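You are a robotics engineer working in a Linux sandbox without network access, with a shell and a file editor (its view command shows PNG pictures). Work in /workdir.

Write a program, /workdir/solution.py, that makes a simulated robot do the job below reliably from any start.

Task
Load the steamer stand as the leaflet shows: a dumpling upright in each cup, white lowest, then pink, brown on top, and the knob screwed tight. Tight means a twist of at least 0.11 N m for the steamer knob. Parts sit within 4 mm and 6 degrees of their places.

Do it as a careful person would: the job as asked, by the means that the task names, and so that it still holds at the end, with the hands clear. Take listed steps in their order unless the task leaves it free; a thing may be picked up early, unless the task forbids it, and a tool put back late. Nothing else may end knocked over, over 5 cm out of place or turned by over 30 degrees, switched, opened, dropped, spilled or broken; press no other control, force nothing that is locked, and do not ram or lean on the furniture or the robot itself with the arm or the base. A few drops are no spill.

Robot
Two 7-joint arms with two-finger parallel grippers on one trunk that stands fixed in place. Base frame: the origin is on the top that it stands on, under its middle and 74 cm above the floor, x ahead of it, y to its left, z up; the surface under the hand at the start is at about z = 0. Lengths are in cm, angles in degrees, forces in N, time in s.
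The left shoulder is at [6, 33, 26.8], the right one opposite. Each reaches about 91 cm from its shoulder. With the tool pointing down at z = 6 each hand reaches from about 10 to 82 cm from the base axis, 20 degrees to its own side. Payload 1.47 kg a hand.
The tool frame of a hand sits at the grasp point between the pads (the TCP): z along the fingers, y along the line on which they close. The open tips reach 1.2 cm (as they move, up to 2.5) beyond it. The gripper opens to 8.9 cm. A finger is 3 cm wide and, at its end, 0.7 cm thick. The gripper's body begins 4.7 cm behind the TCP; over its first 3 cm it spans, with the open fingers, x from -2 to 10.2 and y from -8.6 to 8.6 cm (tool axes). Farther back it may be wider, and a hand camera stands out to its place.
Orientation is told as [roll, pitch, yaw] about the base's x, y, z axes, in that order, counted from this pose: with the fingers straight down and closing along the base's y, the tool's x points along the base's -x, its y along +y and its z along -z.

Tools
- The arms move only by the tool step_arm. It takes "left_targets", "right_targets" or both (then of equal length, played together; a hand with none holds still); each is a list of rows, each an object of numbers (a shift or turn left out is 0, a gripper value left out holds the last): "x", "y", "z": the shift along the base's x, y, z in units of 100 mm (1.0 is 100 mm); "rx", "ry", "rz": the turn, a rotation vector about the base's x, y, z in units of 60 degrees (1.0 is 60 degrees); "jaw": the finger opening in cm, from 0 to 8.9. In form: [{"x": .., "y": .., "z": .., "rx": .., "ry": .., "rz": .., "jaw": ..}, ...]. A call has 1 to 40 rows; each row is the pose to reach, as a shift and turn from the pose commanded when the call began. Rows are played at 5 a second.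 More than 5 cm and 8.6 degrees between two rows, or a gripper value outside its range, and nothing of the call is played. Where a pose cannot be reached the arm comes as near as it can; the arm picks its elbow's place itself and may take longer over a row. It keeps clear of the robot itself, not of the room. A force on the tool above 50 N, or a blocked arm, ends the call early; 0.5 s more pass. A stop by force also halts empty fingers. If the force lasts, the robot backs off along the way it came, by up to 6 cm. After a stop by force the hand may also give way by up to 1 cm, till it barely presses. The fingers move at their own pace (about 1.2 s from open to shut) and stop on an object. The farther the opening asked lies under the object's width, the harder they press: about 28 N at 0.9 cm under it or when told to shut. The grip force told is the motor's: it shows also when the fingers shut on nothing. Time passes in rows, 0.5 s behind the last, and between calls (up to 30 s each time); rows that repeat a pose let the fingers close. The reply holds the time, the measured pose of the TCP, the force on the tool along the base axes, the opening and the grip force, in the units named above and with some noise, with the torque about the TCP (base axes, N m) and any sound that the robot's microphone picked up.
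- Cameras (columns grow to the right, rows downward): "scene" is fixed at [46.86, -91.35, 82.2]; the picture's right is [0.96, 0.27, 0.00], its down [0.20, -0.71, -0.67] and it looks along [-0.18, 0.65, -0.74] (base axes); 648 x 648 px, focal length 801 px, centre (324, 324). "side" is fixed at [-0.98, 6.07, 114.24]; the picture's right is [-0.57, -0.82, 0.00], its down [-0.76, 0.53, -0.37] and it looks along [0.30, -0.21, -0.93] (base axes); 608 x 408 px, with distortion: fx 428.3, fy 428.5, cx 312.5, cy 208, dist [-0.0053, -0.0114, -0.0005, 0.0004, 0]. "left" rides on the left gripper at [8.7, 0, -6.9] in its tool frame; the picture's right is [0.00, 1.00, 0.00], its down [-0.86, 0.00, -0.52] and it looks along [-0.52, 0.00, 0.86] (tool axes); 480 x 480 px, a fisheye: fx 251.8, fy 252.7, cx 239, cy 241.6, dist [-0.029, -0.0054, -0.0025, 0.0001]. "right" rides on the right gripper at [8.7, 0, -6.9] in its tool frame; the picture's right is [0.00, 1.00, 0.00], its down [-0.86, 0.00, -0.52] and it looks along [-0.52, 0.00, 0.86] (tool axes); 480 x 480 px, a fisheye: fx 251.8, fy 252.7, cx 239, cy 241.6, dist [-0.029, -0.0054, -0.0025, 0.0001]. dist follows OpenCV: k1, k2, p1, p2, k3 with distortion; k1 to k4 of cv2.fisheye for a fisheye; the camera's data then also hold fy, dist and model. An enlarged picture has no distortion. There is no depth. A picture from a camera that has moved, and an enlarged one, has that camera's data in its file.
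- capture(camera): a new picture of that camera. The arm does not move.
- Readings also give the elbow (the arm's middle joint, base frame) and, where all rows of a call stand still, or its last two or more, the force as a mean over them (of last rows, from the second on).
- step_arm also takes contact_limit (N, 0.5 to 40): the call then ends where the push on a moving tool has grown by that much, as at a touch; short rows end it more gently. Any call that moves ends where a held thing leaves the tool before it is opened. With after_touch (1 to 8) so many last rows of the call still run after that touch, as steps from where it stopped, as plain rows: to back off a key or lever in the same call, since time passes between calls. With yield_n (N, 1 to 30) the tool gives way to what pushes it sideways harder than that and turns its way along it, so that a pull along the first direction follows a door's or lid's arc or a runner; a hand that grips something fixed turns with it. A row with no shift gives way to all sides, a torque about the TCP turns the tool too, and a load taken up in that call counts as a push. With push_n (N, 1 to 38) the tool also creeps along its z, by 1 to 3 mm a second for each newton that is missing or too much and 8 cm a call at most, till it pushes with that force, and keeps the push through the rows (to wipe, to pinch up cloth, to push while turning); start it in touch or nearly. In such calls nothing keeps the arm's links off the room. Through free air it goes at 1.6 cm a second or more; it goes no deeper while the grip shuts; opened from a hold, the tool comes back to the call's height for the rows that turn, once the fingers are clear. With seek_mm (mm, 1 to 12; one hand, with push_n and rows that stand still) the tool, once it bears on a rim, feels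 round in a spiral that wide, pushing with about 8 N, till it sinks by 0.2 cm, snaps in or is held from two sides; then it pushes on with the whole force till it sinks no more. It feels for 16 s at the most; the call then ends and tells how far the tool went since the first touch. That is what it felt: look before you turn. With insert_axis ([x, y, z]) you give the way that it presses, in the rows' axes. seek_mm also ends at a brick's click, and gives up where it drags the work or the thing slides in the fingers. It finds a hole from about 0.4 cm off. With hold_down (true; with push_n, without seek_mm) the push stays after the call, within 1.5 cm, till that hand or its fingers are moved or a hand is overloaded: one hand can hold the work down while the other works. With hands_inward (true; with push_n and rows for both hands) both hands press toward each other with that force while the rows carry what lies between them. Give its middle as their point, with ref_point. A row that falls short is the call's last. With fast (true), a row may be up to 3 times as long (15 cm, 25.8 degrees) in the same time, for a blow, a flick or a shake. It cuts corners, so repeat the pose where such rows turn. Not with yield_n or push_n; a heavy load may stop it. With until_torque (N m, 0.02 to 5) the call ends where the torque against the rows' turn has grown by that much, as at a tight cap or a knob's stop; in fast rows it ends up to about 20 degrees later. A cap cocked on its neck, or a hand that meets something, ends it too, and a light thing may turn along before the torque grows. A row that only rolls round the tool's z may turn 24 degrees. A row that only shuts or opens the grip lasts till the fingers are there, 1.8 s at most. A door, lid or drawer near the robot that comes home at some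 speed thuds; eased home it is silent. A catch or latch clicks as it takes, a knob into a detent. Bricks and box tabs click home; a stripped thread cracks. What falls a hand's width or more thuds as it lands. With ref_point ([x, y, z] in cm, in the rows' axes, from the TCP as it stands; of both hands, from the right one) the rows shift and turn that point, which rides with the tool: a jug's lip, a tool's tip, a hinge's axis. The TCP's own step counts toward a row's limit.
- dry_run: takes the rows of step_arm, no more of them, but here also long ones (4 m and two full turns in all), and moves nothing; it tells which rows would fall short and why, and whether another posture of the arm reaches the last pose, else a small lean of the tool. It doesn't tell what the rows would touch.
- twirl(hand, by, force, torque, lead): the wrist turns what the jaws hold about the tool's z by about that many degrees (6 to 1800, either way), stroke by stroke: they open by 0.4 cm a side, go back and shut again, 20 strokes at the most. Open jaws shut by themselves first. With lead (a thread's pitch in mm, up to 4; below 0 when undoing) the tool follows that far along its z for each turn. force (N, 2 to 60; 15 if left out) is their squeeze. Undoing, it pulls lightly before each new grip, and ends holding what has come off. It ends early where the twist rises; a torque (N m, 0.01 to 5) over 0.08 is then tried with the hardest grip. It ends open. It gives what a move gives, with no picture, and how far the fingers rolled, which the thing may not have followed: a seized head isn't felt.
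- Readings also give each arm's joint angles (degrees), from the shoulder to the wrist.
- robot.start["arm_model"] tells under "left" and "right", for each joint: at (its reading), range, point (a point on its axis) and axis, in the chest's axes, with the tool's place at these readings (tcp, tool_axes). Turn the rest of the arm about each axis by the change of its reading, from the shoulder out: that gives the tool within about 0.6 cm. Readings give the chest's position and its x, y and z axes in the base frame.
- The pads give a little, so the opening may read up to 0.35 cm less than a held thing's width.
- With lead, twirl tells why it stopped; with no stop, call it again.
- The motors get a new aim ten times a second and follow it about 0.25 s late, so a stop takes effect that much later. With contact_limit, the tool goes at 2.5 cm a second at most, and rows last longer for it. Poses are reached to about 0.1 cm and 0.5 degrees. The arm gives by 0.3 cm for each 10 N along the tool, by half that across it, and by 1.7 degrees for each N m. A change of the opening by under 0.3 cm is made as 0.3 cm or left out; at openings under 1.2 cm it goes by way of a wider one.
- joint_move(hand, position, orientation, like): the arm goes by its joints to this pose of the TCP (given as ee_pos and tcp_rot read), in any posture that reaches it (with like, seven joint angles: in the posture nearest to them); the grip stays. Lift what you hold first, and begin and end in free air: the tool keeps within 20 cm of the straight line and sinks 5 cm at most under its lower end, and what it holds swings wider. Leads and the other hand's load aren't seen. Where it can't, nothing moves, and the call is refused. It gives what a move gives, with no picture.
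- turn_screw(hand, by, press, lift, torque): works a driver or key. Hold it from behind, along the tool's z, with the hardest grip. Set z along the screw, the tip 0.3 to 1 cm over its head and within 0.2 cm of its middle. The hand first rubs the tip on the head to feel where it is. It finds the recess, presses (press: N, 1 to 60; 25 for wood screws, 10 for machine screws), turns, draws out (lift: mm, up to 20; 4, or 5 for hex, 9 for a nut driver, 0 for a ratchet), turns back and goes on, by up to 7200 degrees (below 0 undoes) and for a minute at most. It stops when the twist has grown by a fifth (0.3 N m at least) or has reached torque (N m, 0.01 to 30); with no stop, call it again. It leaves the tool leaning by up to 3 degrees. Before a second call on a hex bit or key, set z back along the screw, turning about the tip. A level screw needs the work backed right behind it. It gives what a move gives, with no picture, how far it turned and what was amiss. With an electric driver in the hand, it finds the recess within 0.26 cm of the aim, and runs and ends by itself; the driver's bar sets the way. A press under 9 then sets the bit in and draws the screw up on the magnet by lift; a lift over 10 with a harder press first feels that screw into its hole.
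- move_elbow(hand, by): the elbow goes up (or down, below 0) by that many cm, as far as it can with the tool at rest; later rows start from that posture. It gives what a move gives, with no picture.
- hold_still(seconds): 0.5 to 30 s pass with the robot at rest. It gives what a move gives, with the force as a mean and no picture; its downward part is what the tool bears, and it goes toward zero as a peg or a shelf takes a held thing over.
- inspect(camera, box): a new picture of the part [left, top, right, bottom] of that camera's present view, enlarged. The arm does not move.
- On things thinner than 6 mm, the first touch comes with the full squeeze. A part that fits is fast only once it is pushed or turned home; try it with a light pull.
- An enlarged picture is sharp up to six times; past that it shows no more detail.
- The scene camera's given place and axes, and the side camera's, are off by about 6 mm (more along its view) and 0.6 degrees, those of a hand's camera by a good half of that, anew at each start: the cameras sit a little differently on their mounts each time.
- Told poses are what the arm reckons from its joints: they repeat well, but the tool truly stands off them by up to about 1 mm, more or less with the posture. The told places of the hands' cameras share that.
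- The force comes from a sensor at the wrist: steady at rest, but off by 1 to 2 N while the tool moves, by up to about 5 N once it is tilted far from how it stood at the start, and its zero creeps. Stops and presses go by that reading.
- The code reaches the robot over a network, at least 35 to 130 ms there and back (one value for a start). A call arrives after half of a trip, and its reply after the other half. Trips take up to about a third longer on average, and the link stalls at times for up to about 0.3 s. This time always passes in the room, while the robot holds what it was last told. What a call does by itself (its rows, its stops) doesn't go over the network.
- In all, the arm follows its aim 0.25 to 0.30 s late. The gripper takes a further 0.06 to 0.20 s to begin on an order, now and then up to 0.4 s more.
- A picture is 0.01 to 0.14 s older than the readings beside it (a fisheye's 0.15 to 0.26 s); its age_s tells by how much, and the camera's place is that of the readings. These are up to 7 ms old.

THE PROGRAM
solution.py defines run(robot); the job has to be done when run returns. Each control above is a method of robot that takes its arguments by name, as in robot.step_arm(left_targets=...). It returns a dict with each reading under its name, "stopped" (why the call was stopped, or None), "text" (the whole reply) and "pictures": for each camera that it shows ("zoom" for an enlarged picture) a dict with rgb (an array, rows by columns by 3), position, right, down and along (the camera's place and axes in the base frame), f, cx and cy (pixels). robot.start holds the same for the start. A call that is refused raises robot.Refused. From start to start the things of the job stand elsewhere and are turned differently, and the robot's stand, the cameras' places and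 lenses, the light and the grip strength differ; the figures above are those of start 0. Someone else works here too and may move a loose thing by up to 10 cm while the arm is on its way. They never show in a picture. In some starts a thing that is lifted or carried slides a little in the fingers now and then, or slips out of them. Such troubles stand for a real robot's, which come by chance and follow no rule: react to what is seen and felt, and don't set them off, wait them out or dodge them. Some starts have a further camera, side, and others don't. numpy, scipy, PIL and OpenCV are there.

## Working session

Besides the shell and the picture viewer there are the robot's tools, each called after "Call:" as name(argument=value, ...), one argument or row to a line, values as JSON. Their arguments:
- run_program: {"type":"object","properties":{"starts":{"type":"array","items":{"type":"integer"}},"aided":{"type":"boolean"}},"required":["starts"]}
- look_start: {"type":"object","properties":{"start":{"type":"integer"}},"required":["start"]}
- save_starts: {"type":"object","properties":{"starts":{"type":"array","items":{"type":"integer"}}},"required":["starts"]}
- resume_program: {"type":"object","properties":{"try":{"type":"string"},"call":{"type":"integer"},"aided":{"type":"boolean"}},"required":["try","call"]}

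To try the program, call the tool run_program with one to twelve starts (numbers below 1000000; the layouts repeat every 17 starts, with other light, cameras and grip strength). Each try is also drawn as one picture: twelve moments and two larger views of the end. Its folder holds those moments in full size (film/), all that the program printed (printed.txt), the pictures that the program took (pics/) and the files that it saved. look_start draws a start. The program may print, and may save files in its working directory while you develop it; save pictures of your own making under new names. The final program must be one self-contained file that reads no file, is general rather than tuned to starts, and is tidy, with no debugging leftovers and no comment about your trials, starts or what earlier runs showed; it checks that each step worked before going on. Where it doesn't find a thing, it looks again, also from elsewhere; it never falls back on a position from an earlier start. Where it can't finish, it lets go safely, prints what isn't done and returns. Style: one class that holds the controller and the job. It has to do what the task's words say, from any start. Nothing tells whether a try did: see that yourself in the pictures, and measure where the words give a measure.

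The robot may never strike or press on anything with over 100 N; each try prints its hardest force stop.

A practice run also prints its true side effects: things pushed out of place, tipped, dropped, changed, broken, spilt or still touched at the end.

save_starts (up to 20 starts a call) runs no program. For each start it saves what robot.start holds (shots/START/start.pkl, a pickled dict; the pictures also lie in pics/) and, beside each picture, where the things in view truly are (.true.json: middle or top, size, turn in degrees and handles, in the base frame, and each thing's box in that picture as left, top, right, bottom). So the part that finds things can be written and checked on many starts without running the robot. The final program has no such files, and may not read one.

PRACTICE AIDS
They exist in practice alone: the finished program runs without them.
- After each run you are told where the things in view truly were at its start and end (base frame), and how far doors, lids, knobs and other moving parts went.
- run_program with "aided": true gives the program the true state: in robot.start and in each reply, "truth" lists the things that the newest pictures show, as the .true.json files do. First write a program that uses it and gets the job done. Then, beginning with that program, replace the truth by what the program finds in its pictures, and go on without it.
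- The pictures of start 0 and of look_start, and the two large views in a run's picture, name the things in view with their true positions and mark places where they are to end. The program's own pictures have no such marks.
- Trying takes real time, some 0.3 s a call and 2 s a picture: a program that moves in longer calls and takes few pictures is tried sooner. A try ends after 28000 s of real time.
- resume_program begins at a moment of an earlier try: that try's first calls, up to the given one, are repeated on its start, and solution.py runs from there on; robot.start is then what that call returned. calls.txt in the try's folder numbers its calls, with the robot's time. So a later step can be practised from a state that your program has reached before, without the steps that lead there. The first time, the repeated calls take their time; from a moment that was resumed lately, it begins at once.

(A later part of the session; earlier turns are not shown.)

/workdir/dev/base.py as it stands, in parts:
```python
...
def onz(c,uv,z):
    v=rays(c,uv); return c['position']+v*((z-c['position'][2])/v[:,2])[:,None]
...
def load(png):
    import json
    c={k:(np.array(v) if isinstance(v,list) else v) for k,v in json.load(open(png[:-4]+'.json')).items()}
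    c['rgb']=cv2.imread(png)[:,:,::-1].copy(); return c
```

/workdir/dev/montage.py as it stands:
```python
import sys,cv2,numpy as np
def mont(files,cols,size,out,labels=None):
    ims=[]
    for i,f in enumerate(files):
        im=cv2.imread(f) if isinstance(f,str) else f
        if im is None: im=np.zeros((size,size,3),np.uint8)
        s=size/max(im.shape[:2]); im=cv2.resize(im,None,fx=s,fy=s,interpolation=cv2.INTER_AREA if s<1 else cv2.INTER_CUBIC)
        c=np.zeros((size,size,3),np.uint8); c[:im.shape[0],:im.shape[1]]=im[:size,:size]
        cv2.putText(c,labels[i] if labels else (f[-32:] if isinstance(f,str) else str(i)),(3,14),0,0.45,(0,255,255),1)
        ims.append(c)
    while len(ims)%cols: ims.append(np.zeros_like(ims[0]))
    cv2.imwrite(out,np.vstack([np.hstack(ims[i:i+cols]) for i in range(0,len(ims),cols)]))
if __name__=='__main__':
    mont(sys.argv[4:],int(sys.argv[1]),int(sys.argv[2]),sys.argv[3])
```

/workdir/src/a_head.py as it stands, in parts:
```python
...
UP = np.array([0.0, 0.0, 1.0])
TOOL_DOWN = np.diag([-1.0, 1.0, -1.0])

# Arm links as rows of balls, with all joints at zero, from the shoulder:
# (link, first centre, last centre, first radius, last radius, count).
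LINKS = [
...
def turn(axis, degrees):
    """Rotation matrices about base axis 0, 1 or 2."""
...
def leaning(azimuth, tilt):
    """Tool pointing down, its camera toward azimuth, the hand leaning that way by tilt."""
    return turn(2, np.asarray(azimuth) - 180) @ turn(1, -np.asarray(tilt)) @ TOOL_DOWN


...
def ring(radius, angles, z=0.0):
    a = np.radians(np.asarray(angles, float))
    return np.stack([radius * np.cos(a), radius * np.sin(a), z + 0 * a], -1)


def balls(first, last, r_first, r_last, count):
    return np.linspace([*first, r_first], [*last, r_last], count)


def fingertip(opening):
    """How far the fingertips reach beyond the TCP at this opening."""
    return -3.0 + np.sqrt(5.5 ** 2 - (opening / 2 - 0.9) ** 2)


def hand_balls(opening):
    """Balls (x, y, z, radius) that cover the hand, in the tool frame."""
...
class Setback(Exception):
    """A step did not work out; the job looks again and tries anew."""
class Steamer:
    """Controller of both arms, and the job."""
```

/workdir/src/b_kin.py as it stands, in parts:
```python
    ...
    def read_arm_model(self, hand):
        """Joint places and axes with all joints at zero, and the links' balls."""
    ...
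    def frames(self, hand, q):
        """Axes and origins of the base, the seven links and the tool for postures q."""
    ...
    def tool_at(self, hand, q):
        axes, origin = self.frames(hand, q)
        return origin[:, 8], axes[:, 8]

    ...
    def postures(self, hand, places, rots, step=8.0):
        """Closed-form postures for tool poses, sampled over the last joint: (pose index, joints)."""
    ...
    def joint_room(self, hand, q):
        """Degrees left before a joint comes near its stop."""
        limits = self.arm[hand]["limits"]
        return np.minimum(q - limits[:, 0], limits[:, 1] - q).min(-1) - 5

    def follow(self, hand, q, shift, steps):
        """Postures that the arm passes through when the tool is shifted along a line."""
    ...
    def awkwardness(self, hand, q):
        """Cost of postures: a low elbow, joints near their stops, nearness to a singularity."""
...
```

View /workdir/dev/m1.png

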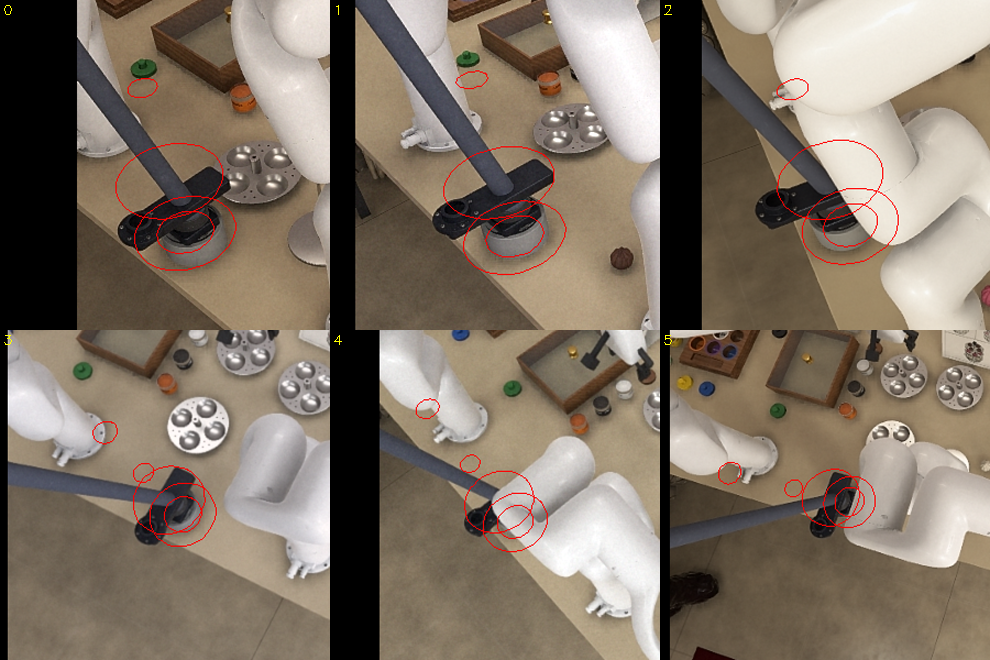

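```bash
cd /workdir; cat > src/c_plan.py <<'E'
    # ------------------------------------------------------------------ keeping clear

    def posts(self, skip):
        """What stands on the table, as upright cylinders (x, y, radius, top)."""
        rows = [(0.0, 0.0, 5.5, 8.0)]
        for thing in self.things:
            if thing is skip or thing is self.held:
                continue
            x, y, z = thing["place"]
            if thing["kind"] == "plate":
                rows += [(x, y, PLATE_RADIUS, z + DECK), (x, y, HUB_RADIUS, z + HUB_TOP)]
            elif thing["kind"] == "stand":
                rows += [(x, y, FOOT_RADIUS, 0.6), (x, y, ROD_RADIUS, ROD_TOP)]
            else:
                height, radius = SHAPES[thing["kind"]].max(0)
                rows.append((x, y, radius, z + height))
        return np.array(rows)

    def gap_to_room(self, p):
        """Distance of points from the furniture, the leaflet and the robot's mast."""
        gap = np.full(p.shape[:-1], 99.0)
        for low, high in self.blocks:
            out = np.maximum(np.asarray(low) - p, p - np.asarray(high))
            gap = np.minimum(gap, np.linalg.norm(np.maximum(out, 0), axis=-1) + np.minimum(out.max(-1), 0))
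        if self.leaflet is not None:
            foot, edge = self.leaflet
            face = np.maximum((foot - p[..., 0]) * LEAFLET_UP[2] + p[..., 2] * LEAFLET_UP[0],
                              p[..., 2] - LEAFLET_SIZE[1] * LEAFLET_UP[2])
            side = edge - p[..., 1]
            gap = np.minimum(gap, np.maximum(np.hypot(np.maximum(face, 0), np.maximum(side, 0)), 0)
                             + np.minimum(np.maximum(face, side), 0) - 0.5)
        return gap

    def gap_to_things(self, p, skip=None):
        """Distance of points from the loose things and the tray's rim."""
        gap = np.full(p.shape[:-1], 99.0)
        low = p[..., 2] < ROD_TOP + 9
        x, y, z = p[low].T
        posts = self.posts(skip)
        side = np.hypot(x[:, None] - posts[:, 0], y[:, None] - posts[:, 1]) - posts[:, 2]
        above = z[:, None] - posts[:, 3]
        if self.tray is not None:
            side = np.c_[side, abs(self.outside_tray(p[low]) + TRAY_RIM[0] / 2) - TRAY_RIM[0] / 2]
            above = np.c_[above, z - TRAY_RIM[1]]
        gap[low] = (np.hypot(np.maximum(side, 0), np.maximum(above, 0)) + np.minimum(np.maximum(side, above), 0)).min(1)
        return gap

    def outside_tray(self, p):
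        centre, yaw, half = self.tray
        out = abs((p[..., :2] - centre) @ turn(2, yaw)[:2, :2]) - half + TRAY_CORNER
        return np.linalg.norm(np.maximum(out, 0), axis=-1) + np.minimum(out.max(-1), 0) - TRAY_CORNER

    def arm_balls(self, hand, q, tool):
        """Centres (postures, balls, 3), radii and links of the arm with the tool's balls."""
        axes, origin = self.frames(hand, q)
        link = np.r_[self.arm[hand]["link"], np.full(len(tool), 8)]
        local = np.vstack([self.arm[hand]["balls"], tool])
        return np.einsum("nbij,bj->nbi", axes[:, link], local[:, :3]) + origin[:, link], local[:, 3], link

    def arm_gap(self, hand, q, tool):
        """Spare room of the arm's links from the room, and of links and tool from the robot itself."""
        p, r, link = self.arm_balls(hand, q, tool)

        def between(a, ra, b, rb):
            square = (a ** 2).sum(2)[:, :, None] + (b ** 2).sum(2)[:, None] - 2 * a @ b.transpose(0, 2, 1)
            return (np.sqrt(np.maximum(square, 0)) - ra[:, None] - rb).min((1, 2))

        limbs = (link >= 2) & (link < 8)
        near = np.minimum(np.minimum(self.gap_to_room(p[:, limbs]), self.gap_to_things(p[:, limbs])), p[:, limbs, 2] - 4)
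        gaps = [(near - r[limbs]).min(1) - 1.5]
        for a, b in ((link <= 2, link >= 5), (link == 0, (link == 3) | (link == 4)), ((link == 3) | (link == 4), link == 8)):
            gaps.append(between(p[:, a], r[a], p[:, b], r[b]) - 0.5)
        wrist, camera = link == 5, (link == 8) & (np.r_[np.zeros(len(r) - len(tool)), tool[:, 0]] > 7)
        gaps.append(between(p[:, wrist], r[wrist], p[:, camera], r[camera]) - 0.5)
        other = "left" if hand == "right" else "right"
        po, ro, _ = self.arm_balls(other, self.joints(other), hand_balls(8.9))
        big, mine = ro > 1.1, (link >= 2) & (r > 0.85)
        gaps.append(between(p[:, mine], r[mine], po[:, big], ro[big]) - 3.0)
        return np.min(gaps, 0)

    def load_balls(self, kind, foot, rot):
        """Balls that cover a thing whose foot and axes are given in the tool frame."""
        if kind == "plate":
            local = np.c_[ring(PLATE_RADIUS - 1, np.arange(0, 360, 18), 0.8), np.ones(20)]
        else:
            local = np.array([[0, 0, 1.5, 1.9]])
        return np.c_[local[:, :3] @ rot.T + foot, local[:, 3]]

    # ------------------------------------------------------------------ planning

    def stations(self, hand, foot, grip, azimuths, rise, opening, kind, skip=None):
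        """Ways to bring the hand straight down on a thing at foot, best first.

        A grip is (tilt, the thing's foot in the tool frame). Each way holds its cost, the azimuth
        and the posture at the top of the approach.
        """
        tilt, offset = grip
        azimuths = np.asarray(azimuths, float)
        rots = leaning(azimuths, tilt)
        places = foot - rots @ offset
        tool = hand_balls(opening)
        p = tool[:, :3] @ rots.transpose(0, 2, 1) + places[:, None]
        p = p[:, None] + np.linspace(0, rise, 4)[:, None, None] * UP
        snug = (np.minimum(self.gap_to_things(p, skip), self.gap_to_room(p)) - tool[:, 3]).min((1, 2))
        usable = np.flatnonzero(snug > 0.15)
        index, q = self.postures(hand, places[usable], rots[usable])
        if not len(q):
            return []
        index = usable[index]
        tool = np.vstack([tool, self.load_balls(kind, offset, rots[0].T)])
        cost = self.awkwardness(hand, q) + crowding(self.arm_gap(hand, q, tool[tool[:, 3] > 0.85]), 2.5)
        best = [k for i in usable for k in np.flatnonzero(index == i)[np.argsort(cost[index == i])[:4]] if cost[k] < 9]
        if not best:
            return []
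        trail, tracks = self.follow(hand, q[best], rise * UP, 5)
        flat = trail.reshape(-1, 7)
        cost = (self.awkwardness(hand, flat) + crowding(self.arm_gap(hand, flat, tool), 2.5)
                + 99 * (self.joint_room(hand, flat) < 0)).reshape(len(best), -1).max(1)
        cost += 2 * crowding(snug[index[best]], 1.5) + 99 * ~tracks + abs(np.diff(trail, axis=1)).max((1, 2)) / 40
        return [dict(cost=cost[k], azimuth=azimuths[index[best[k]]], q=trail[k, -1], grip=grip)
                for k in np.argsort(cost) if cost[k] < 12]

    def travel_gap(self, hand, q):
        """Spare room of arm, hand and load on their way over the table."""
        tool = hand_balls(self.opening(hand))
        tool = np.vstack([tool[tool[:, 3] > 0.75], [[0, s * (self.opening(hand) / 2 + 0.3), 1.2, 1.7] for s in (-1, 1)]])
        if self.held is not None and hand == self.hand:
            tool = np.vstack([tool, self.load_balls(self.held["kind"], *self.held["in_hand"])])
        place, rot = self.tool_at(hand, q)
        p = tool[:, :3] @ rot.transpose(0, 2, 1) + place[:, None]
        near = np.minimum(np.minimum(self.gap_to_things(p), self.gap_to_room(p)), p[..., 2] - self.clutter)
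        gap = np.minimum((near - tool[:, 3]).min(1) - 2.0, self.arm_gap(hand, q, tool) - 1.0)
        if self.held is not None and hand == self.hand:
            gap = np.minimum(gap, ((rot @ self.held["in_hand"][1])[:, 2, 2] - 0.75) * 40)
        return gap

    def route(self, hand, start, goal, barred):
        """A chain of postures from start to goal whose joint-wise legs are clear, or None."""
        ends = np.array([start, goal])
        slack = np.minimum(self.travel_gap(hand, ends) - 0.05, 0)

        def clear(a, b):
            q = np.linspace(a, b, int(abs(b - a).max() / 2.0) + 3)
            place = self.tool_at(hand, q)[0]
            away = np.linalg.norm(place[:, None] - place_ends, axis=2)
            least = (slack * np.clip(1.5 - away / 8, 0, 1)).min(1)
            return (self.travel_gap(hand, q) >= least).all() and not any(
                abs(a - c).max() < 3 and abs(b - d).max() < 3 for c, d in barred)

        place_ends = self.tool_at(hand, ends)[0]
        nodes, known = list(ends), {}
        for lift in (6, 12, 20):
            trail, tracks = self.follow(hand, ends, lift * UP, 5)
            nodes += [q for q, ok in zip(trail[:, -1], tracks) if ok and self.joint_room(hand, q) > 0]
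        for spread in (0, 15, 25, 40, 55):
            if spread:
                pairs = np.array(nodes)[self.rng.integers(len(nodes), size=(2, 150))]
                mix = self.rng.random((150, 1))
                fresh = pairs[0] * mix + pairs[1] * (1 - mix) + self.rng.normal(0, spread, (150, 7))
                fresh = fresh[self.joint_room(hand, fresh) > 0]
                nodes += list(fresh[self.travel_gap(hand, fresh) > 1][:18])
            queue, done = [(0.0, 0.0, (0,))], set()
            while queue:
                _, length, chain = heapq.heappop(queue)
                if chain[-1] in done:
                    continue
                if len(chain) > 1:
                    if chain[-2:] not in known:
                        known[chain[-2:]] = clear(nodes[chain[-2]], nodes[chain[-1]])
                    if not known[chain[-2:]]:
                        continue
                if chain[-1] == 1:
                    return [nodes[k] for k in chain]
                done.add(chain[-1])
                for k in set(range(len(nodes))) - done:
                    further = length + 25 + np.linalg.norm(nodes[k] - nodes[chain[-1]])
                    heapq.heappush(queue, (further + np.linalg.norm(nodes[k] - goal), further, chain + (k,)))
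        return None

E
cat > src/d_move.py <<'E'
    # ------------------------------------------------------------------ moving

    def call(self, name, **arguments):
        reply = getattr(self.robot, name)(**arguments)
        self.state.update(reply)
        return reply

    def joints(self, hand):
        return np.array(self.state[hand + "_joint angles"])

    def opening(self, hand):
        return self.state[hand + "_opening"]

    def pose(self, hand):
        rot = Rotation.from_euler("xyz", self.state[hand + "_tcp_rot"], degrees=True).as_matrix()
        return np.array(self.state[hand + "_ee_pos"]), rot @ TOOL_DOWN

    def travel(self, hand, goal):
        """Go to a posture by the joints, round whatever is in the way."""
        barred = []
        while len(barred) < 4:
            chain = self.route(hand, self.joints(hand), goal, barred)
            if chain is None:
                break
            try:
                for leg in zip(chain, chain[1:]):
                    self.swing(hand, *leg)
                return
            except self.robot.Refused:
                barred.append(leg)
        raise Setback("no clear way for the %s arm" % hand)

    def swing(self, hand, start, goal):
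        """One joint-wise leg, halved until the tool keeps near the straight line."""
        if abs(goal - start).max() < 0.5:
            return
        places, rots = self.tool_at(hand, np.linspace(start, goal, 13))
        if (np.linalg.norm(places - np.linspace(places[0], places[-1], 13), axis=1).max() > 14
                or places[:, 2].min() < places[[0, -1], 2].min() - 3):
            self.swing(hand, start, (start + goal) / 2)
            self.swing(hand, (start + goal) / 2, goal)
            return
        angles = Rotation.from_matrix(rots[-1] @ TOOL_DOWN).as_euler("xyz", degrees=True)
        reply = self.call("joint_move", hand=hand, position=places[-1].tolist(), orientation=angles.tolist(),
                          like=goal.tolist())
        if reply["stopped"]:
            raise Setback("the %s arm was stopped: %s" % (hand, reply["stopped"]))

    def rows(self, shift, spin=(0, 0, 0), pace=2.0, rest=0):
        """Rows along a straight line, pace cm apart; spin is a rotation vector in degrees."""
        count = int(max(1, np.ceil(np.linalg.norm(shift) / pace), np.ceil(np.linalg.norm(spin) / 5)))
        count = min(count, 40 - rest)
        whole = np.r_[np.asarray(shift) / 10, np.asarray(spin) / 60]
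        return [dict(zip(("x", "y", "z", "rx", "ry", "rz"), (whole * min(k / count, 1)).tolist()))
                for k in range(1, count + rest + 1)]

    def step(self, rows, **options):
        return self.call("step_arm", **{self.hand + "_targets": rows}, **options)

    def glide(self, place, rot=None, pace=2.0, rest=0, **options):
        """Move the working hand along a straight line to a pose."""
        here, facing = self.pose(self.hand)
        spin = np.zeros(3) if rot is None else Rotation.from_matrix(rot @ facing.T).as_rotvec(degrees=True)
        return self.step(self.rows(place - here, spin, pace, rest), **options)

    def set_jaw(self, opening, rows=1):
        return self.step([{"jaw": float(opening)}] * rows)

E
python3 - <<'E'
p='/workdir/src/a_head.py'; s=open(p).read()
s=s.replace('''
# Arm links as rows''','''
# The parts. Heights count from a part's foot.
FOOT_RADIUS, COLLAR_TOP, ROD_RADIUS, ROD_TOP = 6.2, 1.4, 0.3, 16.2
PLATE_RADIUS, DECK, HUB_RADIUS, HUB_TOP = 7.8, 1.2, 0.9, 4.6
CUP_CIRCLE, CUP_RADIUS, CUP_FLOOR = 4.7, 2.7, 0.15
DUMPLING = np.array([(0.0, 1.1), (0.5, 1.6), (1.1, 1.77), (1.8, 1.55), (2.5, 0.9), (3.2, 0.2)])
KNOB = np.array([(0.0, 0.7), (0.7, 0.7), (0.8, 1.2), (2.3, 1.2), (2.6, 0.95)])
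COLOURS = ("white", "pink", "brown")
SHAPES = {"white": DUMPLING, "pink": DUMPLING, "brown": DUMPLING, "knob": KNOB}

# The surroundings.
TRAY_RIM, TRAY_CORNER = (1.2, 1.4), 2.5
LEAFLET_SIZE, LEAFLET_UP = (43.0, 30.0), np.array([0.5, 0.0, 0.866])
MAST = [((-12, -3.5, 0), (8.5, 3.5, 12)), ((-60, -3, 0), (2.5, 3, 130))]

# Arm links as rows''',1)
s=s.replace('''def fingertip(''','''def crowding(gap, plenty):
    """Cost of a gap: none when it is plenty, forbidding when there is none."""
    return 2 * np.clip(1 - gap / plenty, 0, 1) ** 2 + 99 * (gap < 0)


def fingertip(''',1)
open(p,'w').write(s)
E
cat > dev/world.py <<'E'
import json,glob,pickle,types
def truth_of(s):
    T={}
    for f in glob.glob(f'/workdir/shots/{s}/pics/*.true.json'):
        for t in json.load(open(f))['things']: T[(t['name'],tuple(t['centre']))]=t
    return list(T.values())
SHIFT={0:0,1:-20,2:0,3:-10,4:-10,5:0,6:0,7:-20,8:-20,9:-20,10:-5,11:-15,12:-20,13:0,14:-20,15:-10,16:-20}
def fill(s,T,shift):
    s.things=[dict(kind=t['name'].replace('steamer ','').replace(' dumpling',''),place=np.array([*t['centre'][:2],t['foot_top_z'][0]]),yaw=t['yaw']) for t in T]
    s.leaflet=(55,-35.5+shift); s.tray=None; s.clutter=4.5; s.held=None
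    s.blocks=MAST+[((15,-300,0),(200,-60.8+shift,16.5)),((74,-300,0),(200,300,200)),((48,-300,44),(200,-64+shift,200)),((8,25+shift,0),(80,200,9))]
E
cat > dev/t2.py <<'E'
import time,sys
exec(''.join(open('src/'+f).read() for f in('a_head.py','b_kin.py','c_plan.py','d_move.py'))); exec(open('dev/world.py').read())
np.set_printoptions(precision=0,suppress=True,linewidth=170)
def grip(tilt,height,gx,gz):
    return tilt,np.array([gx,0,gz])-leaning(0,tilt).T@UP*height
for n in range(17):
    d=pickle.load(open(f'shots/{n}/start.pkl','rb'))
    s=Steamer(); s.robot=types.SimpleNamespace(start=d); s.arm={h:s.read_arm_model(h) for h in('left','right')}; s.state=dict(d); s.hand='right'
    s.state['left_joint angles']=[-20,-30,0,120,0,90,0]
    fill(s,truth_of(n),SHIFT[n]); t0=time.time(); az=np.arange(0,360,10.)
    st=[t for t in s.things if t['kind']=='stand'][0]
    def best(*a,**k):
        w=s.stations('right',*a,**k); return '%4.1f'%w[0]['cost'] if w else '  --'
    print(n,'stand r=%.1f'%np.hypot(*(st['place'][:2]-[6,-33])),'plate on',best(st['place']+UP*1.4,grip(37,3.6,-0.3,1.0),az,17,3.2,'plate'),'knob',best(st['place']+UP*15.8,grip(0,1.2,0,2),az,4,3.4,'knob'),
      'plates',[best(t['place'],grip(37,3.6,-.3,1),az,7,3.6,'plate',t) for t in s.things if t['kind']=='plate'])
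    for t in s.things:
        if t['kind'] in COLOURS:
            r=[best(t['place'],grip(k,1.1,0,1.8),az,8,4.8,t['kind'],t) for k in(0,12,22,32)]
            if r[1]=='  --' or float(r[1])>1.5: print('    ',t['kind'],t['place'],'r=%.0f'%np.hypot(*(t['place'][:2]-[6,-33])),r)
    a0=np.degrees(np.arctan2(*(st['place'][:2]-[6,-33])[::-1]))
    print('    cups',{a:' '.join(best(st['place']+ring(4.7,a0+a,1.6),grip(k,1.1,0,1.8),az,17,4.6,'white') for k in(0,12,22,32)) for a in(45,135,225,315)},'%.0fs'%(time.time()-t0))
E
python3 dev/t2.py
```

```text
0 stand r=23.4 plate on  0.6 knob  0.1 plates [' 0.2', ' 0.2', ' 0.2']
     white [ 31. -57.   0.] r=34 ['  --', ' 3.1', ' 0.9', ' 1.2']
    cups {45: ' 2.9   --  1.6  1.2', 135: ' 3.1  2.9  1.9  2.0', 225: ' 3.1  1.7  1.0  1.0', 315: ' 2.6  0.7  0.5  0.8'} 9s
1 stand r=15.4 plate on  1.1 knob  1.0 plates [' 0.1', ' 0.2', ' 0.1']
    cups {45: ' 3.0  1.6  0.7  0.9', 135: ' 4.3  2.3  2.3  1.7', 225: ' 3.8  2.0  1.9  1.7', 315: ' 3.0  1.6  0.7  0.9'} 9s
2 stand r=26.4 plate on  0.6 knob  0.0 plates [' 0.1', ' 0.2', ' 0.1']
    cups {45: ' 2.4  0.7  0.5  0.8', 135: ' 3.1  1.8  2.0  2.1', 225: ' 2.9  1.2  0.7  1.0', 315: ' 2.2  0.8  0.5  0.8'} 8s
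3 stand r=19.7 plate on  0.7 knob  0.4 plates [' 0.3', ' 0.3', ' 0.1']
     white [ 16. -33.   0.] r=10 ['  --', ' 2.8', ' 2.1', ' 2.1']
    cups {45: ' 3.2  1.3  0.5  0.8', 135: ' 3.6  2.5  1.9  2.1', 225: ' 3.8  1.9  1.5  1.2', 315: ' 3.2  1.2  0.5  0.9'} 8s
4 stand r=19.9 plate on  0.7 knob  0.4 plates [' 0.2', ' 0.3', ' 0.1']
    cups {45: ' 3.3  1.3  0.6  0.8', 135: ' 3.9  2.5  2.0  2.0', 225: ' 3.9  1.9  1.4  1.1', 315: ' 3.4  1.1  0.5  0.9'} 9s
5 stand r=20.5 plate on  0.7 knob  0.4 plates [' 0.1', ' 0.3', ' 0.1']
     pink [ 38. -57.   0.] r=40 ['  --', ' 2.0', ' 0.4', ' 0.4']
    cups {45: ' 3.3  1.9  0.9  0.9', 135: ' 4.1  2.5  1.5  2.0', 225: ' 3.5  2.1  1.4  1.1', 315: ' 3.2  1.2  0.6  0.8'} 9s
6 stand r=23.4 plate on  0.6 knob  0.1 plates [' 0.2', ' 0.2', ' 0.1']
     white [ 12. -42.   0.] r=11 [' 3.9', ' 1.8', ' 1.5', ' 0.9']
    cups {45: ' 2.7  0.6  0.6  0.8', 135: ' 3.2  1.6  1.0  1.0', 225: ' 3.0  1.6  1.0  1.0', 315: ' 2.6  0.6  0.6  0.8'} 9s
7 stand r=16.0 plate on  0.8 knob  1.0 plates [' 0.1', ' 0.4', ' 0.1']
    cups {45: ' 2.9  1.7  0.7  0.9', 135: ' 3.6  2.4  2.2  1.6', 225: ' 4.1  2.0  2.0  1.7', 315: ' 2.9  1.6  0.7  0.9'} 9s
8 stand r=23.2 plate on  0.6 knob  0.1 plates [' 0.1', ' 0.4', ' 0.2']
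     pink [ 27. -77.   0.] r=49 ['  --', ' 1.6', ' 0.4', ' 0.5']
    cups {45: ' 3.0  0.9  0.6  0.8', 135: ' 3.4  2.1  1.1  0.9', 225: ' 3.7  1.9  1.1  0.9', 315: ' 3.0  0.9  0.5  0.8'} 11s
9 stand r=18.5 plate on  0.7 knob  0.6 plates [' 0.2', ' 0.4', ' 0.2']
     pink [ 10. -42.   0.] r=10 ['  --', ' 2.2', ' 1.6', ' 1.4']
    cups {45: ' 2.9  1.2  0.5  0.8', 135: ' 3.4  2.1  1.6  1.4', 225: ' 3.4  1.8  1.7  1.3', 315: ' 2.9  1.3  0.5  0.8'} 9s
10 stand r=25.7 plate on  0.6 knob  0.0 plates [' 0.1', ' 0.3', ' 0.1']
     pink [ 17. -35.   0.] r=11 [' 3.7', ' 1.8', ' 1.3', ' 1.9']
    cups {45: ' 2.3  0.7  0.5  0.8', 135: ' 2.9  1.5  0.8  1.1', 225: ' 2.9  1.5  0.9  1.0', 315: ' 2.2  1.0  0.5  0.8'} 11s
11 stand r=17.9 plate on  0.7 knob  0.7 plates [' 0.1', ' 0.4', ' 0.1']
     pink [ 11. -42.   0.] r=10 ['  --', ' 2.5', ' 1.8', ' 1.6']
    cups {45: ' 2.8  1.4  0.5  0.8', 135: ' 3.4  2.3  1.7  1.4', 225: ' 3.6  1.8  1.7  1.4', 315: ' 2.8  1.3  0.5  0.9'} 10s
12 stand r=14.3 plate on  2.1 knob  1.1 plates [' 0.2', ' 0.3', ' 0.2']
    cups {45: ' 3.6  2.2  0.9  0.9', 135: ' 5.2  2.8  2.5  1.7', 225: ' 6.0  2.5  2.1  1.7', 315: ' 3.6  2.0  0.9  0.9'} 8s
13 stand r=30.0 plate on  0.6 knob  0.0 plates [' 0.2', ' 0.2', ' 0.2']
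    cups {45: ' 2.3  1.1  0.4  0.8', 135: ' 2.9  1.9  2.8  2.7', 225: ' 2.9  1.1  0.7  1.0', 315: ' 2.7  0.9  0.5  0.8'} 8s
14 stand r=17.4 plate on  0.6 knob  0.8 plates [' 0.1', ' 0.2', ' 0.1']
     white [ 31. -77.   0.] r=51 ['  --', ' 2.7', ' 0.4', ' 0.7']
    cups {45: ' 3.0  1.6  0.5  0.9', 135: ' 3.7  2.4  1.7  1.4', 225: ' 3.8  2.0  1.7  1.5', 315: ' 3.0  1.4  0.5  1.0'} 9s
15 stand r=27.6 plate on  0.6 knob  0.1 plates [' 0.3', ' 0.3', ' 0.1']
    cups {45: ' 2.3  0.9  0.5  0.8', 135: ' 2.9  1.2  0.7  1.1', 225: ' 2.9  1.1  0.7  1.1', 315: ' 2.0  0.8  0.5  0.8'} 11s
16 stand r=21.8 plate on  0.6 knob  0.3 plates [' 0.2', ' 0.3', ' 0.2']
     white [ 16. -32.   0.] r=10 [' 4.0', ' 1.9', ' 1.4', ' 1.2']
     brown [ 66. -60.   0.] r=66 ['  --', ' 4.4', ' 0.7', ' 3.1']
     brown [ 10. -44.   0.] r=12 [' 2.6', ' 1.6', ' 1.4', ' 1.2']
    cups {45: ' 2.7  0.8  0.6  0.8', 135: ' 3.0  2.3  1.3  0.9', 225: ' 3.2  1.7  1.2  1.0', 315: ' 2.8  0.7  0.5  0.8'} 9s
```

```bash
cd /workdir; cat > dev/aid.py <<'E'
import pickle,time
SHIFT={0:0,1:-20,2:0,3:-10,4:-10,5:0,6:0,7:-20,8:-20,9:-20,10:-5,11:-15,12:-20,13:0,14:-20,15:-10,16:-20}
np.set_printoptions(precision=2,suppress=True,linewidth=170)
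def proj(c,P):
    P=np.atleast_2d(P)-c['position']; x,y,z=P@c['right'],P@c['down'],P@c['along']
    if c.get('model')=='fisheye':
        r=np.hypot(x,y)+1e-12; t=np.arctan2(r,z); k=c['dist']
        d=t*(1+k[0]*t**2+k[1]*t**4+k[2]*t**6+k[3]*t**8)/r
        return np.c_[c['cx']+c['f']*x*d,c['cy']+c['fy']*y*d]
    return np.c_[c['cx']+c['f']*x/z,c['cy']+c.get('fy',c['f'])*y/z]
class Aid(Steamer):
    def __init__(s,robot,shift):
        s.robot=robot; s.state=dict(robot.start); s.hand='right'; s.rng=np.random.default_rng(0)
        s.arm={h:s.read_arm_model(h) for h in('left','right')}
        s.things=[dict(kind=t['name'].replace('steamer ','').replace(' dumpling',''),place=np.array([*t['centre'][:2],t['foot_top_z'][0]]),yaw=t['yaw']) for t in robot.start['truth']]
        s.leaflet=(55,-35.5+shift); s.tray=None; s.clutter=4.5; s.held=None
        s.blocks=MAST+[((15,-300,0),(200,-60.8+shift,16.5)),((74,-300,0),(200,300,200)),((48,-300,44),(200,-64+shift,200)),((8,25+shift,0),(80,200,9))]
        s.lens={h:robot.start['pictures'][h] for h in('left','right')}; s.out={}
    def find(s,kind,near): return min((t for t in s.things if t['kind']==kind),key=lambda t:np.hypot(*(t['place'][:2]-near)))
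    def zoom(s,cam,P,rad,name=None):
        if cam in s.lens:
            c=dict(s.lens[cam]); p,R=s.pose(cam); c.update(position=p+R@[8.7,0,-6.9],right=R@[0,1.,0],down=R@[-.855,0,-.5185],along=R@[-.5185,0,.855])
        else: c=s.robot.start['pictures'][cam]
        u=proj(c,P)[0]; r=c['f']*rad/np.linalg.norm(np.array(P)-c['position'])
        z=s.call('inspect',camera=cam,box=[int(u[0]-r),int(u[1]-r),int(u[0]+r),int(u[1]+r)])['pictures']['zoom']
        if name: s.out[name]=(z,s.pose(s.hand)); pickle.dump(s.out,open('out.pkl','wb'))
        return z
    def show(s,tag='',h='right'):
        d=s.state; print(tag,'t',d['t'],d[h+'_ee_pos'],d[h+'_tcp_rot'],'F',d.get(h+'_mean force') ,d[h+'_contact_force'],d[h+'_ft_torque'],'w',d[h+'_opening'],'g',d[h+'_grasp_force'],d.get('stopped'))
    def tell(s,name,near):
        L=[t for t in s.state.get('truth',[]) if name in t['name']]
        if L:
            t=min(L,key=lambda t:np.hypot(*(np.array(t['centre'][:2])-near[:2]))); print('   truth',t); return t
    def grip(s,tilt,height,gx,gz): return tilt,np.array([gx,0,gz])-leaning(0,tilt).T@UP*height
    def reach(s,hand,P,R):
        i,q=s.postures(hand,P,R); c=s.awkwardness(hand,q)+99*(s.arm_gap(hand,q,hand_balls(8.9))<0.5)+abs(q-s.joints(hand)).sum(1)/600
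        s.travel(hand,q[c.argmin()])
E
cat > dev/e4.py <<'E'
def run(robot):
    s=Aid(robot,-15); az=np.arange(0,360,10.)
    s.travel('left',np.array([-20.,-30,0,120,0,90,0])); s.show('left','left')
    d=s.find('white',[21.4,-17.7])
    # low side views
    for name,P,C,rad in (('dump',[21.4,-17.7,1.6],[33,-10,2.8],2.6),('stand',[23.5,-29.2,8],[34,-7,8],9.5),('plate',[19.5,-1.2,2.3],[37,-4,2.8],8.5)):
        a=np.degrees(np.arctan2(C[1]-P[1],C[0]-P[0])); R=leaning(a,44)
        if name=='stand': C=np.array(C)
        tcp=np.array(C)-R@[8.7,0,-6.9]
        print(name,tcp)
    g=s.grip(0,1.0,0,1.9)
    w=s.stations('right',d['place'],g,az,8,5,'white',d)[0]; print(w)
    s.set_jaw(5); s.travel('right',w['q']); s.show('hover'); print(s.joints('right'))
    R=leaning(w['azimuth'],0); p=d['place']-R@g[1]
    s.zoom('right',d['place']+UP*1.6,3,'hover')
    s.reach('left',np.array([22,0,14.]),leaning(80,40))
    s.zoom('left',d['place']+UP*1.6,3,'leftview')
    s.glide(p,R,rest=2); s.show('down'); s.zoom('right',d['place']+UP*1.6,3.5,'down')
    for o in (3.8,3.5,3.2,2.9,2.6,2.3):
        s.set_jaw(o,4); s.show('jaw %.1f'%o); s.zoom('right',d['place']+UP*1.6,3.5,'jaw%.1f'%o); s.tell('white',d['place'])
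    s.set_jaw(5); s.glide(p+UP*8); s.zoom('right',d['place']+UP*1.6,3,'after'); s.tell('white',d['place'])
E
cat src/a_head.py src/b_kin.py src/c_plan.py src/d_move.py dev/aid.py dev/e4.py > solution.py
```

```text
(no output)
```

Call:
run_program(
  starts=[11],
  aided=true,
)

```text
start 11: the program ran to its end; ended at 30 s after 25 calls; force stops 0; side effects: none; picture: runs/006_start11/film.png
truly, at the start (base frame, cm): steamer stand middle [23.5, -29.2, 8.1], turned -177.0 degrees; steamer plate middle [19.5, -1.2, 2.3], turned 95.0 degrees; white dumpling middle [29.6, -49.0, 2.0], turned -71.0 degrees; white dumpling middle [21.4, -17.7, 1.6], turned -131.0 degrees; white dumpling middle [43.4, -50.8, 2.0], turned -95.0 degrees; white dumpling middle [41.3, -41.8, 1.6], turned -34.0 degrees; steamer plate middle [50.0, 0.9, 2.3], turned -79.0 degrees; pink dumpling middle [29.6, -55.0, 2.0], turned 32.0 degrees; pink dumpling middle [35.4, -32.9, 1.6], turned 96.0 degrees; pink dumpling middle [49.2, -41.9, 1.6], turned 12.0 degrees; pink dumpling middle [10.9, -41.5, 1.6], turned -134.0 degrees; steamer plate middle [42.8, -18.4, 2.3], turned -45.0 degrees; brown dumpling middle [55.1, -57.4, 1.6], turned 76.0 degrees; brown dumpling middle [54.0, -68.7, 1.6], turned -115.0 degrees; brown dumpling middle [7.5, -52.0, 1.6], turned 157.0 degrees; brown dumpling middle [16.9, -59.2, 1.6], turned -141.0 degrees
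truly, at the end (base frame, cm): steamer stand middle [23.5, -29.2, 8.1], turned -177.0 degrees; steamer plate middle [19.5, -1.2, 2.3], turned 95.0 degrees; white dumpling middle [29.6, -49.0, 2.0], turned -71.0 degrees; white dumpling middle [21.4, -17.7, 1.6], turned -130.0 degrees; white dumpling middle [43.4, -50.8, 2.0], turned -95.0 degrees; white dumpling middle [41.3, -41.8, 1.6], turned -34.0 degrees; steamer plate middle [50.0, 0.9, 2.3], turned -79.0 degrees; pink dumpling middle [29.6, -55.0, 2.0], turned 32.0 degrees; pink dumpling middle [35.4, -32.9, 1.6], turned 96.0 degrees; pink dumpling middle [49.2, -41.9, 1.6], turned 12.0 degrees; pink dumpling middle [10.9, -41.5, 1.6], turned -134.0 degrees; steamer plate middle [42.8, -18.4, 2.3], turned -45.0 degrees; brown dumpling middle [55.1, -57.4, 1.6], turned 76.0 degrees; brown dumpling middle [54.0, -68.7, 1.6], turned -115.0 degrees; brown dumpling middle [7.5, -52.0, 1.6], turned 157.0 degrees; brown dumpling middle [16.9, -59.2, 1.6], turned -141.0 degrees
left t 3.5 [35.79, 43.89, 37.87] [0.2, -0.1, -160.0] F None [0.2, 0.0, 0.0] [0.01, 0.03, 0.0] w 8.88 g 0.0 None
dump [ 23.79 -16.11   3.88]
stand [ 29.27 -16.99   9.08]
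plate [26.09 -2.25  3.88]
{'cost': np.float64(1.0804122274458252), 'azimuth': np.float64(50.0), 'q': array([ 141.76,  -55.81,  -68.68,  155.36,  123.38,  -67.34, -113.13]), 'grip': (0, array([0. , 0. , 2.9]))}
hover t 11.9 [21.37, -17.73, 10.87] [0.0, 0.2, -129.9] F [-0.03, 0.01, 0.05] [-0.2, -0.1, 0.4] [0.0, -0.03, 0.0] w 5.0 g 0.1 None
[ 140.6  -53.8  -68.3  155.3  124.5  -65.5 -114.6]
down t 17.1 [21.4, -17.7, 2.94] [-0.1, 0.0, -130.1] F [-0.14, 0.17, -0.39] [-0.2, -0.1, 0.1] [0.01, -0.02, 0.0] w 5.0 g 0.1 None
jaw 3.8 t 18.8 [21.4, -17.7, 2.93] [-0.1, 0.0, -130.1] F [-0.24, -0.02, 0.09] [-0.2, 0.0, 0.1] [0.0, -0.03, -0.01] w 3.79 g 0.1 None
   truth {'name': 'white dumpling', 'centre': [21.4, -17.7, 1.6], 'size': [3.6, 3.4, 3.2], 'yaw': -131.0, 'tilt': 0, 'foot_top_z': [0.0, 3.2]}
jaw 3.5 t 20.3 [21.4, -17.7, 2.93] [-0.1, 0.0, -130.1] F [-0.27, 0.01, 0.14] [-0.3, 0.0, 0.2] [0.01, -0.03, 0.0] w 3.49 g 0.0 None
   truth {'name': 'white dumpling', 'centre': [21.4, -17.7, 1.6], 'size': [3.6, 3.4, 3.2], 'yaw': -131.0, 'tilt': 0, 'foot_top_z': [0.0, 3.2]}
jaw 3.2 t 21.8 [21.4, -17.71, 2.93] [-0.1, 0.0, -130.1] F [-0.29, -0.03, 0.26] [-0.2, 0.0, 0.3] [0.0, -0.02, 0.0] w 3.23 g 1.3 None
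   truth {'name': 'white dumpling', 'centre': [21.4, -17.7, 1.6], 'size': [3.6, 3.4, 3.2], 'yaw': -130.0, 'tilt': 0, 'foot_top_z': [0.0, 3.2]}
jaw 2.9 t 23.4 [21.4, -17.71, 2.94] [-0.1, 0.0, -130.1] F [-0.28, -0.11, 0.66] [-0.3, 0.0, 0.7] [-0.01, -0.03, -0.01] w 3.04 g 3.6 None
   truth {'name': 'white dumpling', 'centre': [21.4, -17.7, 1.6], 'size': [3.6, 3.4, 3.2], 'yaw': -130.0, 'tilt': 0, 'foot_top_z': [0.0, 3.2]}
jaw 2.6 t 25.1 [21.4, -17.71, 2.95] [-0.1, 0.0, -130.1] F [-0.24, -0.04, 0.44] [-0.2, 0.0, 0.4] [0.0, -0.03, 0.0] w 2.84 g 8.0 None
   truth {'name': 'white dumpling', 'centre': [21.4, -17.7, 1.6], 'size': [3.6, 3.4, 3.2], 'yaw': -130.0, 'tilt': 0, 'foot_top_z': [0.0, 3.2]}
jaw 2.3 t 26.8 [21.4, -17.71, 2.95] [-0.1, 0.0, -130.1] F [-0.18, -0.06, 0.35] [-0.2, -0.1, 0.4] [0.02, -0.02, -0.01] w 2.72 g 12.9 None
   truth {'name': 'white dumpling', 'centre': [21.4, -17.7, 1.6], 'size': [3.6, 3.4, 3.2], 'yaw': -130.0, 'tilt': 0, 'foot_top_z': [0.0, 3.2]}
   truth {'name': 'white dumpling', 'centre': [21.4, -17.7, 1.6], 'size': [3.6, 3.4, 3.2], 'yaw': -130.0, 'tilt': 0, 'foot_top_z': [0.0, 3.2]}
```

```bash
cd /workdir; cat > dev/vo.py <<'E'
import sys,pickle; sys.path.insert(0,'dev')
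from montage import mont
o=pickle.load(open(sys.argv[1]+'/out.pkl','rb')); k=sys.argv[4:] or list(o)
mont([o[n][0]['rgb'][:,:,::-1].copy() for n in k],int(sys.argv[2]),int(sys.argv[3]),'dev/m1.png',k)
E
python3 dev/vo.py runs/006_start11 3 400 hover leftview down jaw3.2 jaw2.3 after
```

```text
(no output)
```

View /workdir/dev/m1.png

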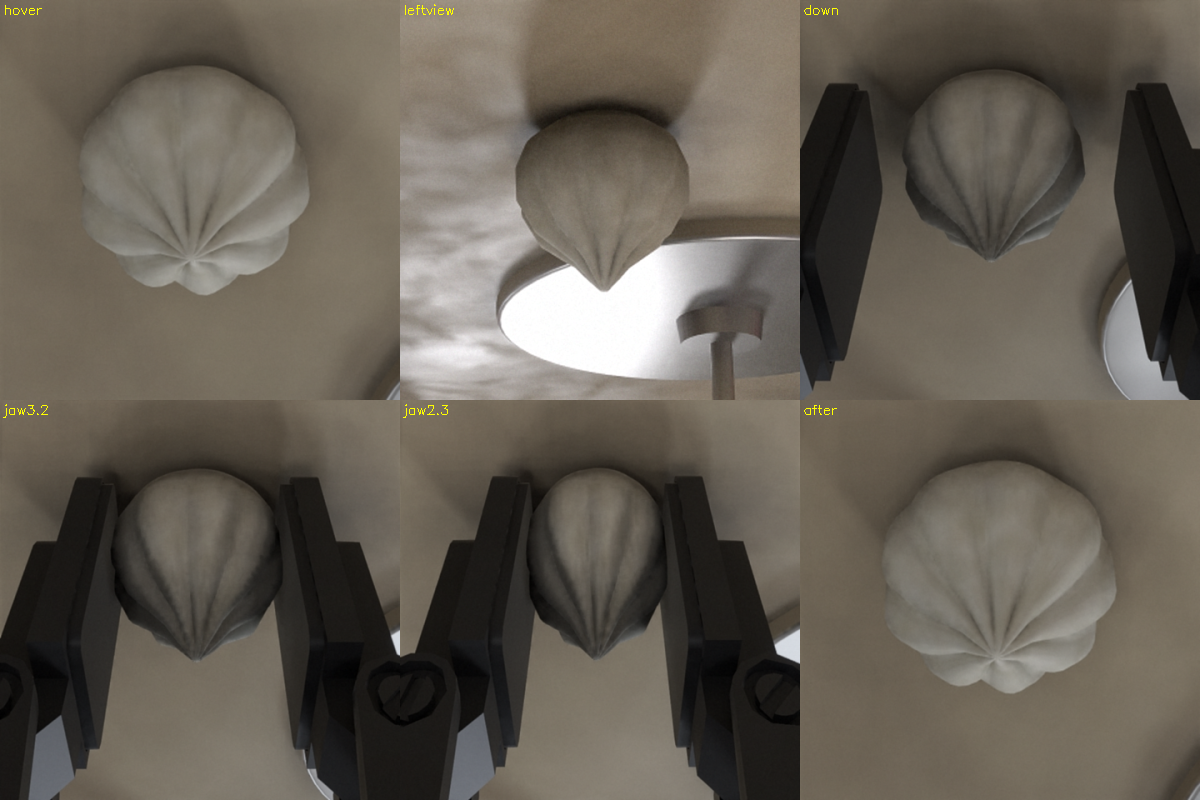

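```bash
cd /workdir; python3 - <<'E'
import sys; sys.path.insert(0,'dev')
from base import *
c=load('runs/002_start11/pics/008_zoom.png'); print(onz(c,[[326,260]],2.6), onz(c,[[337,465]],0))
E
cat > dev/e5.py <<'E'
def run(robot):
    s=Aid(robot,-15); az=np.arange(0,360,10.)
    s.things.append(dict(kind='knob',place=np.array([27.3,-39.3,0])))
    s.travel('left',np.array([-20.,-30,0,120,0,90,0]))
    def side(t,name,h,rad,back,tilt=40,z=3.3,azs=az):
        best=None
        for a in azs:
            w=s.stations('right',t['place']+ring(back,a,z-t['place'][2]),(tilt,np.zeros(3)),[a],10,8.8,'white',None)
            if w and(best is None or w[0]['cost']<best['cost']): best=w[0]
        print(name,best)
        s.travel('right',best['q']); p,R=s.pose('right'); s.glide(p-UP*10,rest=3); s.show(name)
        s.zoom('right',t['place']+UP*h,rad,name); return p
    for kind,near,name,h,rad,back in(('pink',[35.4,-32.9],'dump',1.6,2.4,3),('knob',[27,-39],'knob',1.3,2,3),('plate',[19.5,-1.2],'plate',2.3,8.5,11)):
        try: p=side(s.find(kind,near),name,h,rad,back); s.glide(p)
        except Exception as e: print(name,repr(e))
    st=s.find('stand',[0,0]); pl=s.find('plate',[42.8,-18.4])
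    p=side(st,'stand',1,6.5,10); s.zoom('right',st['place']+UP*1,2,'collar'); s.glide(p,rest=3); s.zoom('right',st['place']+UP*15.2,1.5,'tip')
    g=s.grip(37,3.85,-.3,1.0)
    w=s.stations('right',pl['place'],g,az,7,3.6,'plate',pl)[0]
    s.set_jaw(3.6); s.travel('right',w['q']); R=leaning(w['azimuth'],37); p=pl['place']-R@g[1]
    s.zoom('right',pl['place']+UP*1.2,8.5,'phover')
    s.glide(p,R,rest=2); s.show('down'); s.set_jaw(0,3); s.show('shut'); s.glide(p+UP*7,rest=3); s.show('lifted')
    s.held=pl; pl['in_hand']=(g[1],R.T)
    s.zoom('right',pl['place']+UP*8.2,8.5,'inhand'); s.tell('plate',pl['place'])
    w=s.stations('right',st['place']+UP*1.4,g,az,17.5,3.2,'plate')[0]
    s.travel('right',w['q']); R=leaning(w['azimuth'],37); p=st['place']-R@g[1]
    s.glide(p+UP*17,R,rest=3); s.show('over'); s.out['over']=(s.call('capture',camera='right')['pictures']['right'],s.pose('right'))
    s.reach('left',np.array([24,-6,16.]),leaning(80,50))
    s.zoom('left',st['place']+UP*16.5,3,'leftover'); s.tell('plate',st['place'])
    for z in (15.5,14,11,6,1.0):
        s.glide(p+UP*z,R,pace=.4,rest=2,contact_limit=4); s.show('z %.1f'%z)
        s.zoom('left',st['place']+UP*(z+2),6,'z%.0f'%z); s.tell('plate',st['place']); s.tell('stand',st['place'])
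    s.set_jaw(3.2); s.held=None; s.glide(p+UP*18); s.zoom('left',st['place']+UP*4,8,'end'); s.tell('plate',st['place'])
    s.zoom('right',st['place']+UP*2.6,8.5,'endr')
E
cat src/a_head.py src/b_kin.py src/c_plan.py src/d_move.py dev/aid.py dev/e5.py > solution.py
```

```text
[[ 27.42619454 -41.2059638    2.6       ]] [[ 27.18516903 -41.51555538   0.        ]]
```

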